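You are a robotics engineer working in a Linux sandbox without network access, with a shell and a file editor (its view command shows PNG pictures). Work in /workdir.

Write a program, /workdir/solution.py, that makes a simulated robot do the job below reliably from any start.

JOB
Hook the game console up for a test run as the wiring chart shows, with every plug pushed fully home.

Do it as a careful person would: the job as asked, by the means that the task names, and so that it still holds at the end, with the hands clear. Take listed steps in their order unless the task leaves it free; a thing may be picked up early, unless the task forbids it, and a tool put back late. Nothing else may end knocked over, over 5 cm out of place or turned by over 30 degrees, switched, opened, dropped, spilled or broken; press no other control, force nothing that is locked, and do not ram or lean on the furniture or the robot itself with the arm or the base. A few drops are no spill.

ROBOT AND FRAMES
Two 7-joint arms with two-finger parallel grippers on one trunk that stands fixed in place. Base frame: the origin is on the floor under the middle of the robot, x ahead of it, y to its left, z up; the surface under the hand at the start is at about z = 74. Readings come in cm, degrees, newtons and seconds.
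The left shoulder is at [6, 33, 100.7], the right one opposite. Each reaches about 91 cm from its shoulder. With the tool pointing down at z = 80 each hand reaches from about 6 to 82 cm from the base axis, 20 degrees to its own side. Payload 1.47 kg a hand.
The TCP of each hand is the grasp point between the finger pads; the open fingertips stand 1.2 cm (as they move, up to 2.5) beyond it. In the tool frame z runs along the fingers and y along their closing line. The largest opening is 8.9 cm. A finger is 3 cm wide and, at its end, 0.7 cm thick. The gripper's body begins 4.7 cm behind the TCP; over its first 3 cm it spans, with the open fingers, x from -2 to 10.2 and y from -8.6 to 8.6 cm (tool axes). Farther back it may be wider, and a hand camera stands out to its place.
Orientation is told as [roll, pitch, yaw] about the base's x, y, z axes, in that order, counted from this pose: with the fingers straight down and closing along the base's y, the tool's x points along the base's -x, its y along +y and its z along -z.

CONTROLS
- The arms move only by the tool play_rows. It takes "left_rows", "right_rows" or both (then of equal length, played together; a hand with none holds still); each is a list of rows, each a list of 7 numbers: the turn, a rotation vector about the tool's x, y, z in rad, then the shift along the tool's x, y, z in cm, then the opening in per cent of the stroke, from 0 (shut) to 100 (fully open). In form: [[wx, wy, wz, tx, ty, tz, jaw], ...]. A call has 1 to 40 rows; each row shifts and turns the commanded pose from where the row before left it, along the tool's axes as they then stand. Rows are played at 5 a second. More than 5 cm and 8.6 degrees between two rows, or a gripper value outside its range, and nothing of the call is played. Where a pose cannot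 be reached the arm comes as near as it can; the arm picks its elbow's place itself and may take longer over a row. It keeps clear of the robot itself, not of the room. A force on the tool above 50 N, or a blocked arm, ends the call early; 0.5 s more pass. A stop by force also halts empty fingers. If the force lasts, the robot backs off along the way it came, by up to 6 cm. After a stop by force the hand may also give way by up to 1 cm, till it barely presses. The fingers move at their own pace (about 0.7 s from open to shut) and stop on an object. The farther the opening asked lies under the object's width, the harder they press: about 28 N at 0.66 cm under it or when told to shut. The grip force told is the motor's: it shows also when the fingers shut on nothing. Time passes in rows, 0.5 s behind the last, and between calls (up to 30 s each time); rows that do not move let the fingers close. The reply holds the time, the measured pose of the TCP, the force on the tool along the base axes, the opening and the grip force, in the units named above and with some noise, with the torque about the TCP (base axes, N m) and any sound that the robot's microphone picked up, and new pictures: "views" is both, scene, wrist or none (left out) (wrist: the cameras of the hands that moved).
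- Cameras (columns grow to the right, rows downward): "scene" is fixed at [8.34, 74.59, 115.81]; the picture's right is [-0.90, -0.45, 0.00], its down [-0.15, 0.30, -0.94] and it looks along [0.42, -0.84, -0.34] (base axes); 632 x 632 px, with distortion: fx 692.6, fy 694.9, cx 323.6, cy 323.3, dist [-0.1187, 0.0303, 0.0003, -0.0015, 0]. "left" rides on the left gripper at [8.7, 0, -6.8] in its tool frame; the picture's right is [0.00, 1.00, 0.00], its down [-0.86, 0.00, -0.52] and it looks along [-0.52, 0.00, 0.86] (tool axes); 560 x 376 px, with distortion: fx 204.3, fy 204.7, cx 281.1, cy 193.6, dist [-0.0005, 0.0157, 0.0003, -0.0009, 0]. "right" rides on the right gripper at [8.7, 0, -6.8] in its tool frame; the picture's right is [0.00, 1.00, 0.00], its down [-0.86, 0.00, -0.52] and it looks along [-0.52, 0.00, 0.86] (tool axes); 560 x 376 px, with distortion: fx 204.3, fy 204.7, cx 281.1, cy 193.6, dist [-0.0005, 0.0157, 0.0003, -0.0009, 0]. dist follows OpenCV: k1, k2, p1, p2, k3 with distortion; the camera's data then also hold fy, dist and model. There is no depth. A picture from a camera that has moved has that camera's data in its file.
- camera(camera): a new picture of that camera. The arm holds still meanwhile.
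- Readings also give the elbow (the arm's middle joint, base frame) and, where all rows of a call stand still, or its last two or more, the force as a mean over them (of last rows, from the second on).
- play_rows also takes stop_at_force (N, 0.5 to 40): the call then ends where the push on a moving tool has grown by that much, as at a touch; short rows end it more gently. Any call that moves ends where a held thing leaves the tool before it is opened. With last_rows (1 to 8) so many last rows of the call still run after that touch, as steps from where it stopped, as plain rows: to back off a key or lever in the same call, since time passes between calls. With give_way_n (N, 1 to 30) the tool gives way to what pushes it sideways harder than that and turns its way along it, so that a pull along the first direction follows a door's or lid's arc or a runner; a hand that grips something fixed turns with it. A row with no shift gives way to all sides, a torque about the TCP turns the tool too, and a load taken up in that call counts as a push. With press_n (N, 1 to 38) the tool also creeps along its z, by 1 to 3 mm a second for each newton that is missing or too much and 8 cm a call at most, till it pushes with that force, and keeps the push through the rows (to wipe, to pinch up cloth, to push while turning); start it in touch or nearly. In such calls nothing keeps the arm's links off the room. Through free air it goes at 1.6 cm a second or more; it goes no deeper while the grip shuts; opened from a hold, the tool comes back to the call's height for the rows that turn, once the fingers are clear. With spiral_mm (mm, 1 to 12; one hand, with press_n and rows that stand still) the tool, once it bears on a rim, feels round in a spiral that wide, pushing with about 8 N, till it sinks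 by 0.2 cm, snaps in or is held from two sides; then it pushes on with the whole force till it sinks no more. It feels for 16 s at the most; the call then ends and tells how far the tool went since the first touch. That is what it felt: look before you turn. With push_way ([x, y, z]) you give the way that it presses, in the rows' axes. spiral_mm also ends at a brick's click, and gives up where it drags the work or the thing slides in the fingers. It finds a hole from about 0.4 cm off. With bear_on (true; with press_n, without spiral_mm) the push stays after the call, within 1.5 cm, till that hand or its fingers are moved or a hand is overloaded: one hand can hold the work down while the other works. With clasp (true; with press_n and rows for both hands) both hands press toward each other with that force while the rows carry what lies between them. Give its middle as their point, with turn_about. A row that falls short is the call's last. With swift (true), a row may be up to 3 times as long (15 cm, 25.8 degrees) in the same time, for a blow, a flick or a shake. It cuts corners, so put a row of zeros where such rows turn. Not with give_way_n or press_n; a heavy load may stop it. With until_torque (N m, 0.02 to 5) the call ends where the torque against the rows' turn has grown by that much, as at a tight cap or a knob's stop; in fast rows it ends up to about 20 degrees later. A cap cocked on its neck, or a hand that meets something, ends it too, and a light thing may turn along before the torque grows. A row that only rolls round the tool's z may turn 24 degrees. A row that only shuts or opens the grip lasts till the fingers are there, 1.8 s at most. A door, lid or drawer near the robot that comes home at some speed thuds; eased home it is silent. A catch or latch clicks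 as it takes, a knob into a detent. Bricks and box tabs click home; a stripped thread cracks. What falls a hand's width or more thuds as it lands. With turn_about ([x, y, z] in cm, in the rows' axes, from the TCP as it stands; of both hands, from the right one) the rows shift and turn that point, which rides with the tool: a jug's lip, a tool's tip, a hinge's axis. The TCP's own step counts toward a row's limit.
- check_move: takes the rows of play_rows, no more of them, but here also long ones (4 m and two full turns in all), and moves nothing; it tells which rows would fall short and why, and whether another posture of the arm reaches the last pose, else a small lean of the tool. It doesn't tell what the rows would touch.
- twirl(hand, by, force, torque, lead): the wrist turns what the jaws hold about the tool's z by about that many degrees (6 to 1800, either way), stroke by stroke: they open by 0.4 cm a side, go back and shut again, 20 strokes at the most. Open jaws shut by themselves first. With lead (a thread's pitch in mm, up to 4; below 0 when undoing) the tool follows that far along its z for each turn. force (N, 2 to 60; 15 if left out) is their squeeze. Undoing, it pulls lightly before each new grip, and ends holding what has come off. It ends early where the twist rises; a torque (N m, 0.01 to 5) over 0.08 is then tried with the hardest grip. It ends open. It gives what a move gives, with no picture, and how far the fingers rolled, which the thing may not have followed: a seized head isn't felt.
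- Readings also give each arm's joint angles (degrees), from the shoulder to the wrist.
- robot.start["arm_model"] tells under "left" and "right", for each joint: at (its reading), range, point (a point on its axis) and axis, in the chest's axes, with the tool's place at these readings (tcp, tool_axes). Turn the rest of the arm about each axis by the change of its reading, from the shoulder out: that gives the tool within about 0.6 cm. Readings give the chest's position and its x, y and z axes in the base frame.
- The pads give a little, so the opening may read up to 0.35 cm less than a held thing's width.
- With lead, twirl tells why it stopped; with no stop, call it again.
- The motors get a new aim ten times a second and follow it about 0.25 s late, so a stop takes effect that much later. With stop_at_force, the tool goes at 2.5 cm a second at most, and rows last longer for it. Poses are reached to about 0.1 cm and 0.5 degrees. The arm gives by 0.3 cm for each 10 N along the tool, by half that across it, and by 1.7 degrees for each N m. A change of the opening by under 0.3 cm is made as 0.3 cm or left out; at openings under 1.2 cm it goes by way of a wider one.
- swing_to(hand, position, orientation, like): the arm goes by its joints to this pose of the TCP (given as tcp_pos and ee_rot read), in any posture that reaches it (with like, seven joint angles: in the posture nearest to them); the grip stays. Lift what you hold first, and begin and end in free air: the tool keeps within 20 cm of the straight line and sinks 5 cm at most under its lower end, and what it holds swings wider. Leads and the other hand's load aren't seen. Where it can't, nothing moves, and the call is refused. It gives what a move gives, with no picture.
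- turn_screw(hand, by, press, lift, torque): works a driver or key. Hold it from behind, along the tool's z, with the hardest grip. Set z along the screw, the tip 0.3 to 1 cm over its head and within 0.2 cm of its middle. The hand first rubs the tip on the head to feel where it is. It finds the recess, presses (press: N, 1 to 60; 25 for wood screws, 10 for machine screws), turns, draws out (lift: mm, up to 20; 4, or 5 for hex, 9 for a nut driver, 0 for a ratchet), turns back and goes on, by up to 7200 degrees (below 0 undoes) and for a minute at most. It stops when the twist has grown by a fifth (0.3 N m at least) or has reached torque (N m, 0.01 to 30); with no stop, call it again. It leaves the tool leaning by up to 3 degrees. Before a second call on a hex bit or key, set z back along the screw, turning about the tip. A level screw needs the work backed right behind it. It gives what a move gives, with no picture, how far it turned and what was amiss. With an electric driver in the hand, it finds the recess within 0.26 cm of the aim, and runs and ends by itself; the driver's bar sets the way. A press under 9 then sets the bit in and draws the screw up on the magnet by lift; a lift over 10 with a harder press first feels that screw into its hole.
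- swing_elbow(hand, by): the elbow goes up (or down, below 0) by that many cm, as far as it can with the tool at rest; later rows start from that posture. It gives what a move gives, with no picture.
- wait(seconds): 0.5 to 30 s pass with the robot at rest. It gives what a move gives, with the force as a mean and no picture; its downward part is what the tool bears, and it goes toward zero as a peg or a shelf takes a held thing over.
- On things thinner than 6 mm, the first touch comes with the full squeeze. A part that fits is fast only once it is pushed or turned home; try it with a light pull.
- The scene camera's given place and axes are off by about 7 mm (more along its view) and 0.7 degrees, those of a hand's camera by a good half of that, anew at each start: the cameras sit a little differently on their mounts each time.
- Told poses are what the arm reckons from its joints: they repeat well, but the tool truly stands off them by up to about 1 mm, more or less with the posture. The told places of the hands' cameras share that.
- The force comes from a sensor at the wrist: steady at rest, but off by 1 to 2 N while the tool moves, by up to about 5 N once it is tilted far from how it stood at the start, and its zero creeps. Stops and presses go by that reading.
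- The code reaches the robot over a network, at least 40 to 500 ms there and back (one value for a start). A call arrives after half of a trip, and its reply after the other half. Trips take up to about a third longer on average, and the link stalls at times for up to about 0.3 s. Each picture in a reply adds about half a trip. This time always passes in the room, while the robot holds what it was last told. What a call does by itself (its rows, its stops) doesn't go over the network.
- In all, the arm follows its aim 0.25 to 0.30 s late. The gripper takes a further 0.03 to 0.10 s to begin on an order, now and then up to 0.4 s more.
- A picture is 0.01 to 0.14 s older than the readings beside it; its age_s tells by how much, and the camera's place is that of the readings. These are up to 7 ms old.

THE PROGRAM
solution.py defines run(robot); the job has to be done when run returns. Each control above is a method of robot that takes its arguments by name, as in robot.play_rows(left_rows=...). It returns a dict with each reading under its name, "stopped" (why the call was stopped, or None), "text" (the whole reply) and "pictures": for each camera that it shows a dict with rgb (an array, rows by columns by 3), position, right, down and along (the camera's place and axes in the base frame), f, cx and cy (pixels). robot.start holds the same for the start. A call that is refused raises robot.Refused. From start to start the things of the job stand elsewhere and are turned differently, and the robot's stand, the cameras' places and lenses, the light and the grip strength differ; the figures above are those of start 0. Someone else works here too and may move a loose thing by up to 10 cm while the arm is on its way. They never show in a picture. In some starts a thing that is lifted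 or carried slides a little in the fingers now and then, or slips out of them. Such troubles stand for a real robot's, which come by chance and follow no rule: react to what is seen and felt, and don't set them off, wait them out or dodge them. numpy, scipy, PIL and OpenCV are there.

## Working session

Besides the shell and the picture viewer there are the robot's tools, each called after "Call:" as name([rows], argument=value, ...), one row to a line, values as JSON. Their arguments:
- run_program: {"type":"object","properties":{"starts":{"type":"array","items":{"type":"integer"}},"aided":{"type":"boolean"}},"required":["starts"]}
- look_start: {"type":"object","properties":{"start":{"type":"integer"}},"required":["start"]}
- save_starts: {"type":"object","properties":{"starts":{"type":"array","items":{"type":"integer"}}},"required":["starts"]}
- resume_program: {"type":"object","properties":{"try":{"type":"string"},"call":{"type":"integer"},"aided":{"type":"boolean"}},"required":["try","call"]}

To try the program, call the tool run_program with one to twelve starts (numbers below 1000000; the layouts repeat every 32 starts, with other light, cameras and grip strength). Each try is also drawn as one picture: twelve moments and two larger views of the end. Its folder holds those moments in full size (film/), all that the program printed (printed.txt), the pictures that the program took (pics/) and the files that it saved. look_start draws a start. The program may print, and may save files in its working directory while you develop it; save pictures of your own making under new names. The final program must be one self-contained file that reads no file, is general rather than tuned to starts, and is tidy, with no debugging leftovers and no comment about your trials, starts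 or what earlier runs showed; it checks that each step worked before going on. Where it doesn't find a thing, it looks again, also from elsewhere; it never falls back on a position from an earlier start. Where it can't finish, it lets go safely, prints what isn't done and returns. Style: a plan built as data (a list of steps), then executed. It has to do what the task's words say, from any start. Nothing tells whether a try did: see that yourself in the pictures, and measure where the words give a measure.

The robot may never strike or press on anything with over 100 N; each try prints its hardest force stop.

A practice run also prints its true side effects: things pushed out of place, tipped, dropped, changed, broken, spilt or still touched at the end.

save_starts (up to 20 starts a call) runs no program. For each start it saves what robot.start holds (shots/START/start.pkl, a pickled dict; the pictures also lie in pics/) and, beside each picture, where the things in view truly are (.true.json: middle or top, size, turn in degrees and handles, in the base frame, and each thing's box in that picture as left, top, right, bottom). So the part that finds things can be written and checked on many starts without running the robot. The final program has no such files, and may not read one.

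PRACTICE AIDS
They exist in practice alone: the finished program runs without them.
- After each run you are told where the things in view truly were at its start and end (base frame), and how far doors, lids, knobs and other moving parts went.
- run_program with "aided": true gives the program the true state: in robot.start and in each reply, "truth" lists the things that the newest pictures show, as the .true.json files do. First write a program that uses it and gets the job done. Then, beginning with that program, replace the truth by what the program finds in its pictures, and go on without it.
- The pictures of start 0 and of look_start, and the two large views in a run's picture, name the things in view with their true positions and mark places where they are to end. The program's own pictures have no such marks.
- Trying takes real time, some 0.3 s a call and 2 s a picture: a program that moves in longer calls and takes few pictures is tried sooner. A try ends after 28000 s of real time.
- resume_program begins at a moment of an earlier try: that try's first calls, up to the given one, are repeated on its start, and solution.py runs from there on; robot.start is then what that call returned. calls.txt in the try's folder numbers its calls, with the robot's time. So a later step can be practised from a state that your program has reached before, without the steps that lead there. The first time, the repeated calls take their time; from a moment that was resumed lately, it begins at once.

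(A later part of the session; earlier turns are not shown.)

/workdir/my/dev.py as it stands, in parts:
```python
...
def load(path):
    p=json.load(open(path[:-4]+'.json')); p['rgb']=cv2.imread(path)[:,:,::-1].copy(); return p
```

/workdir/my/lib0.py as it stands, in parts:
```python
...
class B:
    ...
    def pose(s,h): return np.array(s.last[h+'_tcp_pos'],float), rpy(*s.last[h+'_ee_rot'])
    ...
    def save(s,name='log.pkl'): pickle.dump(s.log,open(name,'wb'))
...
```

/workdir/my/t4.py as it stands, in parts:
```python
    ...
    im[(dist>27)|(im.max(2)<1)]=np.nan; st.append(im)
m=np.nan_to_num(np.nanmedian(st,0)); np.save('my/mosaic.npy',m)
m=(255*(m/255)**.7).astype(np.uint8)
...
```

```bash
cd /workdir; mkdir -p src; cat > src/10_camera.py <<'E'
# ---------------------------------------------------------------- cameras

def unit(degrees):
    """The level unit vector with this heading."""
    angle = np.radians(degrees)
    return np.array([np.cos(angle), np.sin(angle), 0.0])


def wrap(degrees):
    return (degrees + 180.0) % 360.0 - 180.0


class View:
    """A picture of a hand's camera. `mount` corrects the told place (3) and axes (3) of that camera."""

    def __init__(self, hand, picture, mount=np.zeros(6)):
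        self.hand, self.picture, self.rgb = hand, picture, picture["rgb"]
        told = np.array([picture["right"], picture["down"], picture["along"]], float).T
        self.told_axes = Rotation.from_matrix(told).as_matrix()
        self.remount(mount)

    def remount(self, mount):
        self.position = np.asarray(self.picture["position"], float) + self.told_axes @ mount[:3]
        self.axes = self.told_axes @ Rotation.from_rotvec(mount[3:]).as_matrix()

    def project(self, points):
        """Pixels of points of the base frame; far outside the picture for those out of view."""
        p = self.picture
        local = (np.asarray(points, float) - self.position) @ self.axes
        depth = np.maximum(local[..., 2], 0.1)
        x, y = np.clip(local[..., 0] / depth, -3, 3), np.clip(local[..., 1] / depth, -3, 3)
        k1, k2, p1, p2, k3 = p.get("dist", (0, 0, 0, 0, 0))
        r2 = np.minimum(x * x + y * y, 4.0)
        gain = 1 + r2 * (k1 + r2 * (k2 + r2 * k3))
        column = p["f"] * (x * gain + 2 * p1 * x * y + p2 * (r2 + 2 * x * x)) + p["cx"]
        row = p.get("fy", p["f"]) * (y * gain + 2 * p2 * x * y + p1 * (r2 + 2 * y * y)) + p["cy"]
        return np.stack([column, row], -1)

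    def holds(self, point, margin=0):
        column, row = self.project(point)
        return margin <= column < self.rgb.shape[1] - margin and margin <= row < self.rgb.shape[0] - margin

    def sample(self, image, points):
        """`image`, which lies over the picture, read at a two-dimensional array of points."""
        pixels = self.project(points).astype(np.float32)
        return cv2.remap(image, pixels[..., 0], pixels[..., 1], cv2.INTER_LINEAR)


def grid(middle, right, down, shape, scale):
    """The points of a plane's picture of `shape` (rows, columns), with `scale` pixels a cm."""
    rows, columns = (np.arange(n) - (n - 1) / 2 for n in shape)
    return middle + (rows[:, None, None] * down + columns[None, :, None] * right) / scale


E
cat > src/20_panel.py <<'E'
# ---------------------------------------------------------------- the devices' fronts

LETTER_WIDTHS = {"I": 28, " ": 28, "1": 56, "2": 56, "9": 56, "L": 61, "T": 61, "E": 67, "P": 67,
                 "S": 67, "V": 67, "Y": 67, "G": 78, "O": 78, "M": 83, "W": 94}


@lru_cache(maxsize=None)
def lettering(text):
    """The text in bold capitals, cropped to its ink."""
    cells = []
    for letter in text:
        width = LETTER_WIDTHS.get(letter, 72)
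        cell = np.zeros((69, width), np.float32)
        if letter != " ":
            bearing = 1 if letter in "AVWYT" else 4 if letter in "CGOS29" else 6
            glyph = np.zeros((160, 160), np.uint8)
            cv2.putText(glyph, letter, (20, 120), cv2.FONT_HERSHEY_SIMPLEX, 2.6, 255, 14, cv2.LINE_AA)
            x, y, w, h = cv2.boundingRect(glyph)
            cell[:, bearing:-bearing] = cv2.resize(glyph[y:y + h, x:x + w], (width - 2 * bearing, 69),
                                                   interpolation=cv2.INTER_AREA) / 255
        cells.append(cell)
    line = np.hstack(cells)
    inked = np.flatnonzero(line.any(0))
    return line[:, inked[0]:inked[-1] + 1]


@lru_cache(maxsize=None)
def label_template(label, scale, blur=0.06, border=0.25):
    ink, fine = lettering(label.text), 5
    size = [round((extent + 2 * border) * scale) | 1 for extent in (label.width, label.height)]
    sx, sy = label.width * scale * fine / ink.shape[1], label.height * scale * fine / ink.shape[0]
    warp = np.array([[sx, 0, (size[0] * fine - 1 - sx * (ink.shape[1] - 1)) / 2],
                     [0, sy, (size[1] * fine - 1 - sy * (ink.shape[0] - 1)) / 2]])
    large = cv2.warpAffine(ink, warp, (size[0] * fine, size[1] * fine))
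    large = cv2.GaussianBlur(large, (0, 0), blur * scale * fine)
    return label.ink * cv2.resize(large, size, interpolation=cv2.INTER_AREA)


class Panel:
    """The row of device fronts: its middle at the desk (x, y, z) and the heading into the sockets."""

    def __init__(self, pose):
        self.pose = np.asarray(pose, float)
        self.desk, self.heading = self.pose[2], self.pose[3]
        self.inward, self.left = unit(self.heading), unit(self.heading + 90)

    def point(self, side, out=0.0, height=0.0):
        return self.pose[:3] + side * self.left - out * self.inward + height * UP

    def side_and_out(self, points):
        offset = np.asarray(points) - self.pose[:3]
        return offset @ self.left, -offset @ self.inward

    def socket(self, name):
        return self.point(SOCKETS[name], 0.0, SOCKET_HEIGHT)


def grey(view):
    return view.rgb.astype(np.float32).mean(2)


def search_panel(view, desk):
    """Tries upright planes ahead of the camera for the row of labels. Gives the best and its score."""
    scale, shape = 8, (8 * 9, 8 * 130)
    image, best = grey(view), (0.0, None)
    for heading in range(-15, 16, 5):
        for x in np.arange(view.position[0] + 12, view.position[0] + 48, 1.0):
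            panel = Panel([x, view.position[1], desk, heading])
            strip = view.sample(image, grid(panel.point(0, 0, 3.2), -panel.left, -UP, shape, scale))
            votes = np.zeros(shape, np.float32)
            for label in LABELS:
                template = label_template(label, scale, 0.1)
                fit = cv2.matchTemplate(strip, template, cv2.TM_CCOEFF_NORMED)
                shift = np.float32([[1, 0, (template.shape[1] - 1) / 2 + label.side * scale],
                                    [0, 1, (template.shape[0] - 1) / 2 + (label.level - 3.2) * scale]])
                votes += cv2.warpAffine(np.maximum(fit, 0) ** 2, shift, shape[::-1])
            middle = shape[0] // 2
            _, score, _, (column, _) = cv2.minMaxLoc(votes[middle - 6:middle + 7])
            if score > best[0]:
                best = score, Panel([*panel.point(((shape[1] - 1) / 2 - column) / scale), heading])
    return best


def sight_labels(view, panel, slack, least=0.72):
    """The labels that the view shows within `slack` cm of their places, each with its pixel."""
    scale, image, found = 20, grey(view), []
    reach = round(slack * scale)
    for label in LABELS:
        middle = panel.point(label.side, 0.0, label.level)
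        if not view.holds(middle, 15) or np.linalg.norm(middle - view.position) > 40:
            continue
        template = label_template(label, scale)
        shape = (template.shape[0] + 2 * reach, template.shape[1] + 2 * reach)
        patch = view.sample(image, grid(middle, -panel.left, -UP, shape, scale))
        fit = cv2.matchTemplate(patch, template, cv2.TM_CCOEFF_NORMED)
        _, score, _, (c, r) = cv2.minMaxLoc(fit)
        if score > least and 0 < c < 2 * reach and 0 < r < 2 * reach:
            across, down = c + peak(fit[r, c - 1:c + 2]) - reach, r + peak(fit[r - 1:r + 2, c]) - reach
            found.append((label, view.project(middle - (across * panel.left + down * UP) / scale)))
    return found


def peak(three):
    return 0.5 * (three[0] - three[2]) / min(three[0] - 2 * three[1] + three[2], -1e-9)


def adjust(views, panel, mounts):
    """Fits the panel's pose and both cameras' mounts to the labels in the views.

    Gives the panel, the mounts and, for each hand, how many labels agree with them."""
    spread = np.array([0.4] * 3 + [0.007] * 3)
    for slack, least in ((1.5, 0.62), (0.8, 0.68), (0.4, 0.72)):
        for view in views:
            view.remount(mounts[view.hand])
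        sightings = [(view, found) for view in views if (found := sight_labels(view, panel, slack, least))]
        if not sightings:
            return panel, mounts, dict.fromkeys(HANDS, 0)

        def misses(values):
            trial, trial_mounts = Panel(values[:4]), dict(zip(HANDS, values[4:].reshape(2, 6)))
            for view, found in sightings:
                view.remount(trial_mounts[view.hand])
                points = [trial.point(label.side, 0.0, label.level) for label, _ in found]
                yield view.hand, view.project(points) - [pixel for _, pixel in found]

        def residuals(values):
            prior = np.r_[(values[4:].reshape(2, 6) / spread).ravel(), (values[2] - panel.desk) / 0.1]
            return np.concatenate([miss.ravel() for _, miss in misses(values)] + [0.6 * prior])

        values = least_squares(residuals, np.r_[panel.pose, mounts["left"], mounts["right"]],
                               loss="soft_l1", f_scale=0.6, x_scale="jac").x
        panel, mounts = Panel(values[:4]), dict(zip(HANDS, values[4:].reshape(2, 6)))
    agreeing = dict.fromkeys(HANDS, 0)
    for hand, miss in misses(values):
        agreeing[hand] += int((np.linalg.norm(miss, axis=1) < 1.5).sum())
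    return panel, mounts, agreeing


E
cat > src/00_head.py <<'E'
"""Hooks the game console up as the wiring chart shows."""
from collections import namedtuple
from functools import lru_cache

import cv2
import numpy as np
from scipy.optimize import least_squares
from scipy.spatial.transform import Rotation

HANDS = ("left", "right")
UP = np.array([0.0, 0.0, 1.0])
DESK = 74.0

Label = namedtuple("Label", "text side level width height ink")
LABELS = (
    Label("LINK", 26.10, 5.10, 2.50, 0.78, 1), Label("PAD CHECKER", 26.10, 1.22, 6.48, 0.70, 1),
    Label("PAD", 17.60, 5.13, 2.18, 0.85, -1), Label("POWER", 12.10, 5.13, 3.60, 0.72, -1),
    Label("AUDIO", 7.10, 5.13, 3.50, 0.85, -1), Label("VIDEO", 2.40, 5.13, 3.38, 0.85, -1),
    Label("GAME CONSOLE", 10.10, 1.20, 9.00, 0.85, -1),
    Label("9V", -4.50, 5.13, 1.31, 0.85, 1), Label("12V", -9.30, 5.13, 1.98, 0.85, 1),
    Label("POWER SUPPLY", -6.95, 1.25, 8.10, 0.78, 1),
    Label("AUDIO", -16.40, 5.10, 3.50, 0.85, 1), Label("VIDEO", -21.15, 5.10, 3.38, 0.85, 1),
    Label("POWER", -26.00, 5.10, 3.60, 0.72, 1), Label("TEST MONITOR", -22.35, 1.20, 8.25, 0.85, 1),
)
SOCKET_HEIGHT = 3.6
SOCKETS = {}

E
cat > my/t6.py <<'E'
import pickle,time,glob
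exec(''.join(open(f).read() for f in ['src/00_head.py','src/10_camera.py','src/20_panel.py']))
np.set_printoptions(precision=3,suppress=True,linewidth=170)
ALL=[]
for s in (0,4,7,17,18,19,21,31):
    log=pickle.load(open(f'runs/007_start{s}/log.pkl','rb'))
    views=[View(h,p) for h,p,_,_ in log]
    t=time.time(); a=search_panel(views[0],74.); t1=time.time()-t; b=search_panel(views[7],74.)
    t=time.time(); panel,m,ag=adjust(views,a[1],{h:np.zeros(6) for h in HANDS})
    print(s,round(a[0],1),a[1].pose,round(b[0],1),b[1].pose,'|',panel.pose,ag,m['left'][:3],m['right'][:3],round(t1,1),round(time.time()-t,1))
    ALL.append((s,views,panel,m,[sight_labels(v,panel,.4) for v in views]))
# joint geometry
def res(q,show=False):
    G=q[:42].reshape(-1,3); out=[]
    for k,(s,views,panel,m,F) in enumerate(ALL):
        z=q[42+k*16:58+k*16]; P=Panel(z[:4]); M=dict(zip(HANDS,z[4:].reshape(2,6)))
        for v,f in zip(views,F):
            if not f: continue
            v.remount(M[v.hand]); g=G[[LABELS.index(l) for l,_ in f]]
            e=v.project([P.point(*x) for x in g])-[p for _,p in f]; out.append(e.ravel())
            if show and s in(0,19): print(s,len(f),e.mean(0),e.std(0))
        out.append(.6*np.r_[(z[4:].reshape(2,6)/([.4]*3+[.007]*3)).ravel(),(z[2]-74)/.01])
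    out.append([100*(G[:,0].mean()-G0[:,0].mean())]); out.append(G[:,1]*20)
    return np.concatenate(out)
G0=np.array([[l.side,0,l.level] for l in LABELS])
q=np.r_[G0.ravel(),np.concatenate([np.r_[p.pose,m['left'],m['right']] for _,_,p,m,_ in ALL])]
r=least_squares(res,q,loss='soft_l1',f_scale=.6,x_scale='jac',max_nfev=12)
print(np.sqrt((res(r.x,True)**2).mean()))
for l,g in zip(LABELS,r.x[:42].reshape(-1,3)): print(l.text,g)
print(r.x[42:].reshape(-1,16)[:,:4])
G=r.x[:42].reshape(-1,3); st=[]
for k,(s,views,panel,m,F) in enumerate(ALL):
    z=r.x[42+k*16:58+k*16]; P=Panel(z[:4]); M=dict(zip(HANDS,z[4:].reshape(2,6)))
    for v in views:
        v.remount(M[v.hand]); g=grid(P.point(0,0,3.6),-P.left,-UP,(61,1921),30); im=v.sample(grey(v),g)
        im[(np.linalg.norm(g-v.position,axis=2)>26)|(im<1)]=np.nan; st.append(im)
np.save('my/mosaic.npy',np.nanmedian(st,0))
E
time python3 my/t6.py
```

```text
0 9.9 [47.64  -1.613 74.     0.   ] 7.4 [46.53  -2.387 74.     0.   ] | [47.512 -1.744 73.949 -0.149] {'left': 58, 'right': 58} [ 0.009 -0.079 -0.093] [0.411 0.472 0.669] 9.7 1.0
4 7.2 [47.46  -1.828 74.     0.   ] 6.3 [47.53  -1.227 74.     0.   ] | [47.478 -1.561 74.04   0.172] {'left': 55, 'right': 57} [ 0.333 -0.259 -0.199] [-0.3   -0.256  0.851] 7.4 1.2
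7 5.9 [47.69  -2.553 74.     0.   ] 7.1 [47.52  -1.273 74.     0.   ] | [47.509 -1.651 74.043 -0.016] {'left': 56, 'right': 54} [ 0.508  0.174 -0.001] [-0.115  0.341  0.023] 9.4 1.3
17 9.6 [52.68  -2.092 74.     0.   ] 5.7 [53.51  -1.217 74.     0.   ] | [52.578 -1.636 73.984 -0.198] {'left': 52, 'right': 59} [ 0.391 -0.406  0.084] [-0.177 -0.3   -0.622] 9.6 1.2
18 7.9 [ 57.47  -11.582  74.      0.   ] 7.6 [ 57.5   -11.898  74.      0.   ] | [ 57.485 -11.55   73.936   0.243] {'left': 30, 'right': 47} [-0.095  0.104  0.058] [0.3   0.002 0.374] 9.4 1.0
19 8.4 [51.65  -1.402 74.     0.   ] 6.8 [52.49  -2.168 74.     0.   ] | [52.503 -1.596 74.107 -0.037] {'left': 55, 'right': 52} [-0.164  0.256  0.496] [ 0.447  0.204 -0.473] 9.9 1.3
21 7.2 [53.54  -7.068 74.     0.   ] 9.0 [52.54  -6.262 74.     0.   ] | [52.487 -6.658 74.131  0.076] {'left': 54, 'right': 61} [ 0.2    0.188 -0.834] [-0.294 -0.26   0.124] 11.3 1.2
31 5.3 [ 52.55  -11.162  74.      0.   ] 7.4 [ 52.58  -11.293  74.      0.   ] | [ 52.416 -11.734  73.935   0.085] {'left': 44, 'right': 64} [-0.045 -0.063 -1.153] [-0.386 -0.191 -0.143] 7.2 0.9
0 10 [0.055 0.002] [0.103 0.098]
0 10 [-0.032  0.274] [0.072 0.103]
0 8 [ 0.514 -0.044] [0.094 0.082]
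0 4 [-0.691  0.67 ] [0.249 0.194]
0 12 [-0.086 -0.182] [0.307 0.132]
0 6 [ 0.1   -0.101] [0.125 0.044]
0 8 [-0.195 -0.134] [0.264 0.177]
0 10 [0.05  0.101] [0.081 0.062]
0 8 [-0.543  0.28 ] [0.306 0.113]
0 5 [-0.646 -0.316] [0.071 0.103]
0 8 [ 0.752 -0.291] [0.079 0.085]
0 12 [0.008 0.163] [0.099 0.109]
0 8 [ 0.253 -0.107] [0.13  0.086]
0 7 [-0.142  0.017] [0.069 0.1  ]
19 8 [0.192 0.05 ] [0.089 0.084]
19 10 [-0.027  0.075] [0.102 0.065]
19 10 [0.171 0.134] [0.117 0.113]
19 6 [-0.167  0.126] [0.099 0.05 ]
19 11 [-0.123 -0.099] [0.14  0.084]
19 5 [ 0.02  -0.036] [0.032 0.096]
19 5 [-0.108 -0.427] [0.065 0.121]
19 5 [ 0.101 -0.311] [0.072 0.114]
19 9 [-0.078 -0.194] [0.142 0.104]
19 7 [-0.129 -0.057] [0.061 0.078]
19 7 [0.088 0.2  ] [0.114 0.073]
19 13 [ 0.002 -0.203] [0.113 0.16 ]
19 5 [0.149 0.302] [0.054 0.074]
19 5 [0.001 0.668] [0.102 0.075]
0.2504445084884637
LINK [26.1    0.013  5.118]
PAD CHECKER [26.119  0.011  1.273]
PAD [17.606  0.     5.143]
POWER [12.097 -0.01   5.121]
AUDIO [ 7.101 -0.009  5.131]
VIDEO [ 2.411 -0.012  5.127]
GAME CONSOLE [10.1   -0.001  1.203]
9V [-4.528 -0.005  5.127]
12V [-9.31   0.002  5.135]
POWER SUPPLY [-6.982 -0.01   1.253]
AUDIO [-16.382   0.005   5.129]
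VIDEO [-21.169   0.006   5.134]
POWER [-25.957   0.009   5.137]
TEST MONITOR [-22.356   0.001   1.272]
[[ 47.522  -1.737  73.998  -0.169]
 [ 47.478  -1.559  74.001   0.156]
 [ 47.507  -1.647  74.001  -0.025]
 [ 52.577  -1.631  73.999  -0.225]
 [ 57.485 -11.563  73.998   0.222]
 [ 52.505  -1.597  74.002  -0.06 ]
 [ 52.487  -6.66   74.002   0.043]
 [ 52.432 -11.747  73.998   0.09 ]]
real	3m1.888s
user	2m50.817s
sys	0m11.961s
```

```bash
cd /workdir; cat > my/t7.py <<'E'
import numpy as np,cv2
m=np.load('my/mosaic.npy'); m=np.nan_to_num(m)
hp=m-cv2.GaussianBlur(m,(0,0),15); out=[]
for s in (26.1,17.6,12.1,7.1,2.4,-4.53,-9.31,-16.38,-21.17,-25.96):
    c=int(round(960-s*30)); p=hp[9:52,c-30:c+31].astype(np.float32); p=cv2.resize(p,None,fx=4,fy=4,interpolation=cv2.INTER_CUBIC)
    f=p[::-1,::-1][24:-24,16:-16]; r=cv2.matchTemplate(p,f,cv2.TM_CCOEFF_NORMED); _,v,_,(a,b)=cv2.minMaxLoc(r)
    print(s,round((960-c)/30-(a-16)/8/30,3),round(3.6-(b-24)/8/30,3),round(v,2))
    out.append(cv2.normalize(p,None,0,255,cv2.NORM_MINMAX))
cv2.imwrite('my/z.png',np.vstack([np.hstack(out[:5]),np.hstack(out[5:])]))
E
python3 my/t7.py
```

```text
26.1 26.083 3.583 0.97
17.6 17.571 3.592 0.99
12.1 12.079 3.592 0.99
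7.1 7.079 3.587 0.99
2.4 2.367 3.596 0.99
-4.53 -4.546 3.6 0.97
-9.31 -9.346 3.6 0.96
-16.38 -16.396 3.604 0.97
-21.17 -21.179 3.6 0.96
-25.96 -25.987 3.613 0.95[ WARN:0@0.048] global loadsave.cpp:1063 imwrite_ Unsupported depth image for selected encoder is fallbacked to CV_8U.
```

View /workdir/my/z.png

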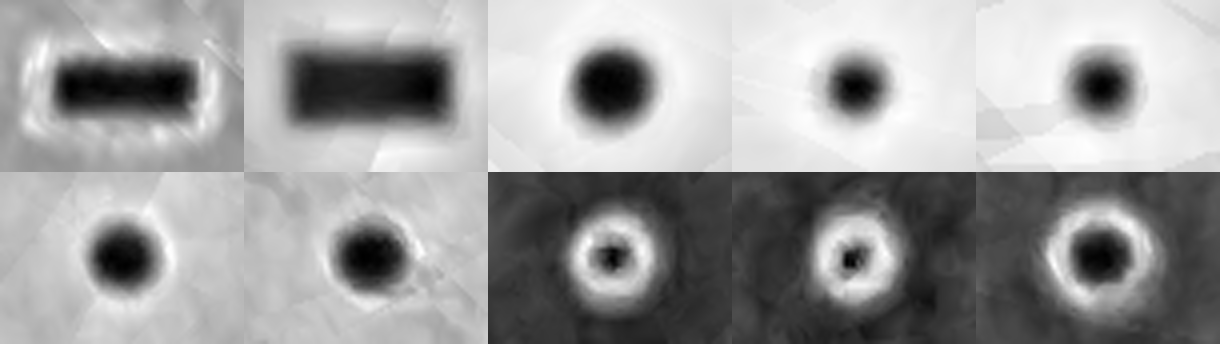

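```bash
cd /workdir; cat > src/00_head.py <<'E'
"""Hooks the game console up as the wiring chart shows."""
from collections import namedtuple
from functools import lru_cache

import cv2
import numpy as np
from scipy.optimize import least_squares
from scipy.spatial.transform import Rotation

HANDS = ("left", "right")
UP = np.array([0.0, 0.0, 1.0])
DESK = 74.0

Label = namedtuple("Label", "text side level width height ink")
LABELS = (
    Label("LINK", 26.10, 5.12, 2.50, 0.78, 1), Label("PAD CHECKER", 26.12, 1.27, 6.48, 0.70, 1),
    Label("PAD", 17.61, 5.14, 2.18, 0.85, -1), Label("POWER", 12.10, 5.12, 3.60, 0.72, -1),
    Label("AUDIO", 7.10, 5.13, 3.50, 0.85, -1), Label("VIDEO", 2.41, 5.13, 3.38, 0.85, -1),
    Label("GAME CONSOLE", 10.10, 1.20, 9.00, 0.85, -1),
    Label("9V", -4.53, 5.13, 1.31, 0.85, 1), Label("12V", -9.31, 5.13, 1.98, 0.85, 1),
    Label("POWER SUPPLY", -6.98, 1.25, 8.10, 0.78, 1),
    Label("AUDIO", -16.38, 5.13, 3.50, 0.85, 1), Label("VIDEO", -21.17, 5.13, 3.38, 0.85, 1),
    Label("POWER", -25.96, 5.13, 3.60, 0.72, 1), Label("TEST MONITOR", -22.36, 1.27, 8.25, 0.85, 1),
)
SOCKET_HEIGHT = 3.6
SOCKETS = {
    "checker LINK": 26.08,
    "console PAD": 17.58, "console POWER": 12.08, "console AUDIO": 7.08, "console VIDEO": 2.38,
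    "supply 9V": -4.54, "supply 12V": -9.34,
    "monitor AUDIO": -16.39, "monitor VIDEO": -21.18, "monitor POWER": -25.98,
}
CHART = {
    "green": ("checker LINK", "console PAD"),
    "black": ("console POWER", "supply 9V"),
    "white": ("console AUDIO", "monitor AUDIO"),
    "yellow": ("console VIDEO", "monitor VIDEO"),
    "red": ("supply 12V", "monitor POWER"),
}
Shape = namedtuple("Shape", "width height pin pin_width")
USB, BARREL, JACK = Shape(1.7, 1.1, 1.0, 1.2), Shape(1.3, 1.3, 1.0, 0.55), Shape(1.3, 1.3, 1.5, 0.35)
SHAPES = {"green": USB, "black": BARREL, "red": BARREL, "white": JACK, "yellow": JACK}
BODY, BOOT = 2.8, 1.2


E
python3 - <<'E'
s=open('/workdir/src/20_panel.py').read()
a=s.index('def search_panel'); b=s.index('def sight_labels')
s=s[:a]+'''def search_panel(view, desk):
    """Tries upright planes ahead of the camera for the row of labels; None if none shows it."""
    scale, shape, level = 7, (7 * 9, 7 * 110), 3.2
    image, best = grey(view), (0.0, None)
    for heading in (0, -5, 5, -10, 10, -15, 15):
        for x in np.arange(view.position[0] + 12, view.position[0] + 46, 1.0):
            panel = Panel([x, view.position[1], desk, heading])
            strip = view.sample(image, grid(panel.point(0, 0, level), -panel.left, -UP, shape, scale))
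            votes = np.zeros(shape, np.float32)
            for label in LABELS:
                template = label_template(label, scale, 0.1)
                fit = cv2.matchTemplate(strip, template, cv2.TM_CCOEFF_NORMED)
                shift = np.float32([[1, 0, (template.shape[1] - 1) / 2 + label.side * scale],
                                    [0, 1, (template.shape[0] - 1) / 2 + (label.level - level) * scale]])
                votes += cv2.warpAffine(np.maximum(fit, 0) ** 2, shift, shape[::-1])
            _, score, _, (column, _) = cv2.minMaxLoc(votes[shape[0] // 2 - 6:shape[0] // 2 + 7])
            if score > best[0]:
                best = score, Panel([*panel.point(((shape[1] - 1) / 2 - column) / scale), heading])
        if best[0] > 5.0:
            break
    return best[1] if best[0] > 3.0 else None


'''+s[b:]
open('/workdir/src/20_panel.py','w').write(s)
E
cat > src/40_hand.py <<'E'
# ---------------------------------------------------------------- the hands

FINGERS_DOWN = np.diag([-1.0, 1.0, -1.0])
STROKE = 8.9
POSTURE = [53, -49, -33, 141, -25, 84, -147]


def orientation(yaw, pitch=0.0, roll=0.0):
    return Rotation.from_euler("xyz", [roll, pitch, yaw], degrees=True).as_matrix() @ FINGERS_DOWN


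class Hand:
    """One arm. It keeps the commanded pose, from which each row goes on."""

    def __init__(self, robot, name):
        self.robot, self.name, self.reply = robot, name, robot.start
        self.sign = 1 if name == "left" else -1
        self.jaw, self.mount = 100.0, np.zeros(6)
        self.sync()

    def read(self, what):
        return np.asarray(self.reply[f"{self.name}_{what}"], float)

    def measured(self):
        roll, pitch, yaw = self.read("ee_rot")
        return self.read("tcp_pos"), orientation(yaw, pitch, roll)

    def sync(self):
        self.position, self.axes = self.measured()

    def rows_along(self, poses, step, turn):
        """Rows from the commanded pose through these poses, and the pose where they end."""
        rows, position, axes = [], self.position, self.axes
        for next_position, next_axes in poses:
            shift = np.asarray(next_position, float) - position
            spin = Rotation.from_matrix(axes.T @ next_axes).as_rotvec()
            count = int(max(1, np.ceil(np.linalg.norm(shift) / step), np.ceil(np.degrees(np.linalg.norm(spin)) / turn)))
            for i in range(count):
                now = axes @ Rotation.from_rotvec(spin * i / count).as_matrix()
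                rows.append([*map(float, spin / count), *map(float, now.T @ shift / count), self.jaw])
            position, axes = position + shift, next_axes
        return rows, position, axes

    def still(self, count):
        return [[0.0] * 6 + [self.jaw]] * count

    def play(self, rows, **options):
        """Plays the rows. Tells whether they all ran."""
        for first in range(0, len(rows), 40):
            self.reply = self.robot.play_rows(**{f"{self.name}_rows": rows[first:first + 40]}, **options)
            trace(self, options)
            if self.reply["stopped"] or "out of reach" in self.reply["text"]:
                self.sync()
                return False
        return True

    def go(self, *poses, step=3.5, turn=8.0, rest=0, **options):
        """Moves through the poses. Tells whether the hand has arrived."""
        rows, self.position, self.axes = self.rows_along(poses, step, turn)
        if not self.play(rows + self.still(rest), **options):
            return False
        if self.off_by() > 0.25:
            self.sync()
            rows, self.position, self.axes = self.rows_along(poses[-1:], step, turn)
            return self.play(rows + self.still(rest), **options) and self.off_by() <= 0.25
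        return True

    def off_by(self):
        position, axes = self.measured()
        return max(np.linalg.norm(position - self.position), 15 * Rotation.from_matrix(axes.T @ self.axes).magnitude())

    def reaches(self, *poses):
        rows, _, _ = self.rows_along(poses, 12.0, 25.0)
        return "fall short" not in self.robot.check_move(**{f"{self.name}_rows": rows})["text"]

    def set_opening(self, width):
        """The opening, in cm, for the next rows."""
        self.jaw = float(np.clip(100 * width / STROKE, 0, 100))

    def grip(self, width):
        self.set_opening(width)
        self.play(self.still(2))
        return float(self.read("opening"))

    def look(self):
        r=self.robot.camera(camera=self.name)
        view=View(self.name, r["pictures"][self.name], self.mount); view.truth=r.get('truth')
        record(view,self)
        return view

    def park(self):
        """Swings to the hand's own side, in the posture that leaves the wrist the most room to turn."""
        self.reply = self.robot.swing_to(hand=self.name, position=[32, self.sign * 38, 104],
                                         orientation=[0, 0, 0], like=POSTURE)
        self.sync()


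E
cat > src/90_dev.py <<'E'
import pickle, os
LOG=open('log.txt','w'); NOTE=['']; NREC=[0]
def log(*a): print(*a,file=LOG,flush=True)
def trace(hand,options):
    r=hand.reply;h=hand.name
    log('   ',h[0],r[h+'_tcp_pos'],r[h+'_ee_rot'],'F',r[h+'_force'],'op',r[h+'_opening'],'t',r['time_s'],*[l for l in r['text'].split('\n') if not l.startswith(('left_','right_','chest','time_s','truth','left j','right j'))])
def record(view,hand):
    os.makedirs('rec',exist_ok=True); NREC[0]+=1
    pickle.dump(dict(hand=view.hand,picture=view.picture,mount=hand.mount,truth=getattr(view,'truth',None),pose=hand.measured(),opening=float(hand.read('opening')),note=NOTE[0]),open(f'rec/{NREC[0]:03d}.pkl','wb'))
    log('    look',NREC[0],NOTE[0])
E
cat > my/aided1.py <<'E'
def survey(hands):
    panel=None; views=[]; mounts={h:np.zeros(6) for h in HANDS}
    for hand in hands.values():
        if panel is None:
            hand.go(([34,10*hand.sign,96],orientation(0,-20)),rest=2); views.append(hand.look()); panel=search_panel(views[-1],DESK)
        for side,out,height,pitch,yaw in ((22,7,14,-10,-30),(14,9,13,-25,0),(3,7,14,-10,30),(-2,6,11,0,0)):
            hand.go((panel.point(side*hand.sign,out,height),orientation(panel.heading+yaw*hand.sign,pitch)),rest=2); views.append(hand.look())
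        hand.go(([32,38*hand.sign,104],orientation(0)))
    panel,mounts,ag=adjust(views,panel,mounts); log('panel',panel.pose,ag,mounts)
    for h in HANDS: hands[h].mount=mounts[h]
    pickle.dump((panel.pose,mounts),open('panel.pkl','wb'))
    return panel
def true_plugs(view,colour):
    out=[]
    for t in view.truth:
        if t['name']==colour+' plug':
            out.append((np.array(t['centre'],float),t['yaw']+90,t['tilt']))
    return out
def run(robot):
    hands={h:Hand(robot,h) for h in HANDS}
    for h in hands.values(): h.park()
    NOTE[0]='survey'; panel=survey(hands); cur=None; res=[]
    for colour,hn in (('green','left'),('red','right'),('white','right'),('yellow','right'),('black','left')):
        hand=hands[hn]; shape=SHAPES[colour]
        if cur is not None and cur is not hand: cur.go(([32,38*cur.sign,104],orientation(0)))
        cur=hand; todo=list(CHART[colour])
        for k in range(2):
            mid=dict(green=15,red=-16,white=-3,yellow=-20,black=18)[colour]
            hand.set_opening(8.9); hand.go((panel.point(mid,13,19),orientation(0)),rest=2); NOTE[0]='over '+colour; v=hand.look()
            P=[p for p in true_plugs(v,colour) if not(p[0][2]>77 and panel.side_and_out(p[0])[1]<2.5)]
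            P.sort(key=lambda p:-panel.side_and_out(p[0])[0]); log(colour,P)
            if not P: res.append(colour+' unseen'); continue
            if len(todo)==2 and len(P)==2:
                sl,sr=[SOCKETS[s] for s in todo]; pl,pr=[panel.side_and_out(p[0])[0] for p in P]
                i=0 if (sl>pr+2 and (sr>pl-2 or abs(sl-pr)<abs(sr-pl))) else 1
                plug=P[i]; sock=todo.pop(i)
            else: plug=P[0]; sock=todo.pop(0)
            c,yaw,tilt=plug; yaw=wrap(yaw)
            front=c+unit(yaw)*((BODY+BOOT+shape.pin)/2-shape.pin); g=front-1.85*unit(yaw); g[2]=DESK+2.68
            hy=hand.sign*np.clip(hand.sign*yaw,-45,170)
            hand.set_opening(5); hand.go((g+6*UP,orientation(hy)),rest=2); NOTE[0]='close '+colour; hand.look()
            hand.set_opening(shape.width+1.3); hand.go((g+2.5*UP,orientation(hy)))
            hand.go((g,orientation(hy)),step=.5,stop_at_force=4,rest=1)
            op=hand.grip(0); z=hand.measured()[0][2]; NOTE[0]='grip '+colour; v=hand.look()
            drop=z-DESK-shape.height/2; log('gripped',op,drop,true_plugs(v,colour))
            pre=panel.socket(sock)-panel.inward*(1.85+shape.pin+.6)+drop*UP; top=pre.copy(); top[2]=DESK+9
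            up=hand.position.copy(); up[2]=DESK+9
            hand.go((up,orientation(hy)),(top-2*panel.inward,orientation(panel.heading)),step=2)
            hand.go((pre,orientation(panel.heading)),step=1,rest=2); NOTE[0]='pre '+colour; v=hand.look(); log('held',true_plugs(v,colour),panel.socket(sock))
            hand.play(hand.still(15),press_n=25,push_way=[-1,0,0],spiral_mm=6); hand.sync()
            ok='snap' in hand.reply['text']; res.append(colour[0]+('+' if ok else '-')); log('RESULT',sock,ok,panel.side_and_out(hand.position))
            hand.grip(shape.width+1.2); hand.go((hand.position+6*UP-panel.inward*.3,orientation(panel.heading)),step=1.5)
    cur.go(([32,38*cur.sign,104],orientation(0)))
    print(res)
E
cat src/00_head.py src/10_camera.py src/20_panel.py src/40_hand.py src/90_dev.py my/aided1.py > solution.py
```

```text
(no output)
```

Call:
run_program(starts=[0,3,6,12,17,20], aided=true)

```text
start 0: the program ran to its end; ended at 256 s after 165 calls; force stops 0; side effects: none; picture: runs/009_start0/film.png
truly, at the start (base frame, cm): green lead middle [28.3, 5.1, 74.3]; green plug middle [36.0, 13.1, 74.5], turned -60.0 degrees; green plug middle [39.1, 7.5, 74.5], turned -60.0 degrees; black lead middle [25.6, 22.8, 74.3]; black plug middle [36.4, 25.7, 74.6], turned -92.0 degrees; black plug middle [36.1, 19.3, 74.6], turned -92.0 degrees; yellow lead middle [28.7, -30.4, 74.3]; yellow plug middle [39.4, -26.7, 74.6], turned -88.0 degrees; yellow plug middle [39.7, -33.1, 74.6], turned -88.0 degrees; white lead middle [29.2, -8.6, 74.4]; white plug middle [37.1, -0.7, 74.6], turned -60.0 degrees; white plug middle [40.2, -5.8, 74.6], turned -62.0 degrees; red lead middle [30.6, -15.3, 74.3]; red plug middle [41.7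, -13.1, 74.6], turned -90.0 degrees; red plug middle [40.7, -19.0, 74.6], turned -94.0 degrees
truly, at the end (base frame, cm): green lead middle [35.5, 19.5, 76.0]; green plug middle [45.9, 24.5, 77.6], turned -89.0 degrees; green plug middle [45.7, 15.9, 77.7], turned -89.0 degrees; black lead middle [35.8, 2.4, 76.0]; black plug middle [45.3, 10.3, 77.6], turned -85.0 degrees; black plug middle [45.9, -6.1, 77.7], turned -90.0 degrees; yellow lead middle [37.2, -11.1, 76.2]; yellow plug middle [46.1, 0.8, 77.6], turned -89.0 degrees; yellow plug middle [46.1, -22.8, 77.6], turned -90.0 degrees; white lead middle [37.7, -5.4, 76.2]; white plug middle [46.1, 5.5, 77.6], turned -90.0 degrees; white plug middle [46.1, -18.0, 77.6], turned -91.0 degrees; red lead middle [35.6, -9.2, 76.0]; red plug middle [45.9, -10.8, 77.6], turned -93.0 degrees; red plug middle [43.3, -16.1, 74.6], turned -100.0 degrees; duster middle [39.8, -67.0, 76.5], its own corners [[40.3, -57.9, 74.5], [36.7, -65.3, 74.5], [38.2, -74.8, 75.9], [47.2, -65.3, 74.5]], 19% lying open
['g+', 'g-', 'r+', 'r+', 'w+', 'w+', 'y+', 'y+', 'b+', 'b-']

start 3: the program ran to its end; ended at 273 s after 167 calls; force stops 0; side effects: none; picture: runs/009_start3/film.png
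truly, at the start (base frame, cm): green lead middle [32.0, 10.9, 74.3]; green plug middle [42.9, 12.6, 74.5], turned -98.0 degrees; green plug middle [42.0, 6.2, 74.5], turned -98.0 degrees; black lead middle [29.0, 27.9, 74.3]; black plug middle [40.1, 27.4, 74.6], turned -109.0 degrees; black plug middle [38.0, 21.4, 74.6], turned -109.0 degrees; yellow lead middle [30.6, -30.9, 74.3]; yellow plug middle [38.4, -22.7, 74.6], turned -60.0 degrees; yellow plug middle [41.6, -28.2, 74.6], turned -60.0 degrees; white lead middle [23.8, -2.9, 74.3]; white plug middle [34.4, 2.9, 74.6], turned -69.0 degrees; white plug middle [34.1, -3.3, 74.6], turned -74.0 degrees; red lead middle [30.4, -12.9, 74.3]; red plug middle [40.9, -9.5, 74.6], turned -85.0 degrees; red plug middle [41.2, -15.8, 74.6], turned -89.0 degrees
truly, at the end (base frame, cm): green lead middle [35.5, 19.9, 76.0]; green plug middle [45.9, 24.4, 77.6], turned -88.0 degrees; green plug middle [45.9, 16.0, 77.7], turned -90.0 degrees; black lead middle [35.7, 0.4, 75.2]; black plug middle [45.3, 9.8, 74.6], turned -59.0 degrees; black plug middle [45.9, -6.1, 77.6], turned -90.0 degrees; yellow lead middle [37.3, -11.0, 76.2]; yellow plug middle [46.1, 0.8, 77.6], turned -90.0 degrees; yellow plug middle [46.1, -22.8, 77.6], turned -90.0 degrees; white lead middle [37.3, -6.2, 76.0]; white plug middle [46.1, 5.5, 77.6], turned -90.0 degrees; white plug middle [46.1, -18.0, 77.6], turned -90.0 degrees; red lead middle [36.1, -19.1, 75.9]; red plug middle [45.9, -10.9, 77.6], turned -90.0 degrees; red plug middle [45.9, -27.6, 77.6], turned -90.0 degrees; duster middle [39.8, -66.9, 76.5], its own corners [[40.3, -57.9, 74.5], [36.7, -65.3, 74.5], [38.3, -74.8, 75.9], [47.2, -65.3, 74.5]], 19% lying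 open
['g+', 'g+', 'r+', 'r+', 'w+', 'w+', 'y+', 'y+', 'b+', 'b-']

start 6: the program ran to its end; ended at 308 s after 168 calls; force stops 0; side effects: none; picture: runs/009_start6/film.png
truly, at the start (base frame, cm): green lead middle [42.2, 8.0, 74.3]; green plug middle [52.5, 12.9, 74.5], turned -88.0 degrees; green plug middle [52.7, 6.5, 74.5], turned -88.0 degrees; black lead middle [33.3, 5.7, 74.3]; black plug middle [42.4, 12.1, 74.6], turned -72.0 degrees; black plug middle [44.4, 6.1, 74.6], turned -72.0 degrees; yellow lead middle [38.5, -27.8, 74.5]; yellow plug middle [49.7, -31.3, 74.6], turned -120.0 degrees; yellow plug middle [45.4, -36.3, 74.6], turned -121.0 degrees; white lead middle [36.9, -11.1, 74.3]; white plug middle [47.0, -5.9, 74.6], turned -79.0 degrees; white plug middle [48.2, -12.2, 74.6], turned -79.0 degrees; red lead middle [38.7, -24.5, 74.4]; red plug middle [47.4, -17.6, 74.6], turned -67.0 degrees; red plug middle [49.7, -23.4, 74.7], turned -69.0 degrees
truly, at the end (base frame, cm): green lead middle [50.1, -1.0, 76.7]; green plug middle [52.5, 11.7, 74.5], turned -26.0 degrees; green plug middle [54.0, 4.5, 75.5], turned -11.0 degrees; black lead middle [44.1, -0.1, 75.7]; black plug middle [55.9, 5.5, 77.7], turned -90.0 degrees; black plug middle [51.6, -10.7, 75.0], turned -116.0 degrees; yellow lead middle [47.3, -15.8, 75.9]; yellow plug middle [56.1, -4.2, 77.6], turned -89.0 degrees; yellow plug middle [56.1, -27.8, 77.6], turned -90.0 degrees; white lead middle [48.7, -10.4, 76.5]; white plug middle [56.1, 0.5, 77.5], turned -89.0 degrees; white plug middle [56.1, -22.9, 77.6], turned -91.0 degrees; red lead middle [48.8, -15.7, 81.8]; red plug middle [55.9, -15.9, 77.5], turned -91.0 degrees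; red plug middle [48.0, -19.1, 75.3], turned -73.0 degrees
['g-', 'g+', 'r+', 'r+', 'w+', 'w+', 'y+', 'y+', 'b-', 'b+']

start 12: the program ran to its end; ended at 278 s after 165 calls; force stops 0; side effects: none; picture: runs/009_start12/film.png
truly, at the start (base frame, cm): green lead middle [30.4, 15.4, 74.5]; green plug middle [41.0, 10.9, 74.5], turned -127.0 degrees; green plug middle [36.0, 6.3, 74.5], turned -127.0 degrees; black lead middle [30.4, 19.6, 74.3]; black plug middle [40.2, 24.2, 74.6], turned -82.0 degrees; black plug middle [41.5, 18.4, 74.6], turned -83.0 degrees; yellow lead middle [25.2, -33.8, 74.3]; yellow plug middle [34.0, -26.7, 74.7], turned -67.0 degrees; yellow plug middle [36.5, -32.6, 74.6], turned -67.0 degrees; white lead middle [26.8, -8.1, 74.3]; white plug middle [36.4, -2.2, 74.6], turned -75.0 degrees; white plug middle [38.1, -8.3, 74.6], turned -75.0 degrees; red lead middle [30.6, -25.1, 74.3]; red plug middle [40.7, -20.5, 74.6], turned -82.0 degrees; red plug middle [41.6, -26.9, 74.6], turned -82.0 degrees
truly, at the end (base frame, cm): green lead middle [39.2, 1.4, 78.1]; green plug middle [44.4, -1.3, 76.3], turned -175.0 degrees; green plug middle [45.9, 11.0, 77.6], turned -89.0 degrees; black lead middle [36.4, -1.1, 77.2]; black plug middle [45.9, 5.5, 77.7], turned -90.0 degrees; black plug middle [45.9, -11.1, 77.7], turned -90.0 degrees; yellow lead middle [37.0, -16.1, 76.2]; yellow plug middle [45.6, -4.2, 77.5], turned -89.0 degrees; yellow plug middle [46.1, -27.8, 77.6], turned -90.0 degrees; white lead middle [38.0, -9.7, 77.4]; white plug middle [46.1, 0.5, 77.5], turned -90.0 degrees; white plug middle [46.1, -23.0, 77.6], turned -90.0 degrees; red lead middle [36.1, -24.2, 75.9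]; red plug middle [45.9, -15.9, 77.6], turned -90.0 degrees; red plug middle [45.9, -32.6, 77.6], turned -90.0 degrees; duster middle [39.8, -71.9, 76.5], its own corners [[40.3, -62.9, 74.5], [36.7, -70.3, 74.5], [38.3, -79.8, 75.9], [47.2, -70.3, 74.5]], 19% lying open
['g+', 'g+', 'r+', 'r+', 'w+', 'w+', 'y+', 'y-', 'b+', 'b+']

start 17: the program ran to its end; ended at 290 s after 169 calls; force stops 0; side effects: none; picture: runs/009_start17/film.png
truly, at the start (base frame, cm): green lead middle [32.5, 11.9, 74.3]; green plug middle [43.3, 14.5, 74.5], turned -93.0 degrees; green plug middle [42.9, 8.1, 74.5], turned -93.0 degrees; black lead middle [37.1, 33.7, 74.3]; black plug middle [48.2, 33.1, 74.6], turned -110.0 degrees; black plug middle [46.0, 27.1, 74.6], turned -110.0 degrees; yellow lead middle [34.1, -21.2, 76.1]; yellow plug middle [45.2, -22.6, 74.6], turned -125.0 degrees; yellow plug middle [41.7, -29.0, 74.9], turned -45.0 degrees; white lead middle [30.4, 1.5, 74.3]; white plug middle [41.4, 3.9, 74.6], turned -94.0 degrees; white plug middle [40.9, -2.4, 74.6], turned -94.0 degrees; red lead middle [31.9, -21.6, 74.7]; red plug middle [37.5, -11.9, 74.7], turned -49.0 degrees; red plug middle [43.2, -18.6, 74.8], turned -62.0 degrees
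truly, at the end (base frame, cm): green lead middle [40.5, 20.2, 75.8]; green plug middle [50.8, 24.5, 77.4], turned -89.0 degrees; green plug middle [50.9, 16.0, 77.7], turned -90.0 degrees; black lead middle [40.6, 0.4, 75.2]; black plug middle [50.2, 9.8, 74.6], turned -62.0 degrees; black plug middle [50.9, -6.1, 77.7], turned -91.0 degrees; yellow lead middle [39.0, -6.5, 75.2]; yellow plug middle [51.1, 0.8, 77.6], turned -90.0 degrees; yellow plug middle [45.4, -19.1, 74.7], turned -128.0 degrees; white lead middle [42.3, -6.0, 75.8]; white plug middle [51.1, 5.5, 77.6], turned -90.0 degrees; white plug middle [51.1, -18.0, 77.5], turned -90.0 degrees; red lead middle [40.9, -18.6, 75.6]; red plug middle [50.9, -10.9, 77.6], turned -90.0 degrees; red plug middle [50.4, -27.5, 77.4], turned -92.0 degrees; duster middle [44.8, -66.9, 76.5], its own corners [[45.3, -57.9, 74.5], [41.7, -65.3, 74.5], [43.3, -74.8, 75.9], [52.2, -65.3, 74.5]], 19% lying open
['g+', 'g+', 'r+', 'r-', 'w+', 'w+', 'y+', 'y-', 'b+', 'b-']

start 20: the program ran to its end; ended at 359 s after 167 calls; force stops 0; side effects: none; picture: runs/009_start20/film.png
truly, at the start (base frame, cm): green lead middle [37.5, 10.1, 74.3]; green plug middle [47.9, 13.9, 74.5], turned -87.0 degrees; green plug middle [48.2, 7.5, 74.5], turned -87.0 degrees; black lead middle [35.3, 22.8, 74.3]; black plug middle [45.2, 27.9, 74.6], turned -80.0 degrees; black plug middle [46.3, 21.6, 74.6], turned -80.0 degrees; yellow lead middle [29.9, -30.6, 74.3]; yellow plug middle [38.8, -23.7, 74.6], turned -68.0 degrees; yellow plug middle [41.2, -29.6, 74.6], turned -68.0 degrees; white lead middle [28.6, 5.2, 74.4]; white plug middle [38.7, 10.3, 74.7], turned -78.0 degrees; white plug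 middle [39.8, 4.0, 74.6], turned -80.0 degrees; red lead middle [31.1, -10.1, 74.3]; red plug middle [42.2, -9.6, 74.6], turned -104.0 degrees; red plug middle [40.6, -15.8, 74.6], turned -104.0 degrees
truly, at the end (base frame, cm): green lead middle [41.4, 17.1, 75.5]; green plug middle [50.8, 24.4, 77.5], turned -87.0 degrees; green plug middle [50.9, 16.0, 77.6], turned -89.0 degrees; black lead middle [41.1, 2.3, 76.0]; black plug middle [50.9, 10.5, 77.7], turned -90.0 degrees; black plug middle [50.9, -6.1, 77.6], turned -90.0 degrees; yellow lead middle [38.3, -22.9, 75.2]; yellow plug middle [51.1, -22.8, 77.6], turned -90.0 degrees; yellow plug middle [44.4, -31.6, 74.6], turned -119.0 degrees; white lead middle [40.7, -5.1, 75.4]; white plug middle [39.2, 13.5, 74.8], turned 3.0 degrees; white plug middle [51.1, -17.9, 77.6], turned -91.0 degrees; red lead middle [42.5, -6.8, 75.7]; red plug middle [50.9, -10.8, 77.6], turned -93.0 degrees; red plug middle [48.6, -14.8, 74.7], turned -140.0 degrees; duster middle [44.8, -67.0, 76.5], its own corners [[45.3, -57.9, 74.5], [41.7, -65.3, 74.5], [43.2, -74.8, 75.9], [52.2, -65.3, 74.5]], 19% lying open
['g+', 'g+', 'r+', 'r+', 'w+', 'w-', 'y-', 'y+', 'b+', 'b+']
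```

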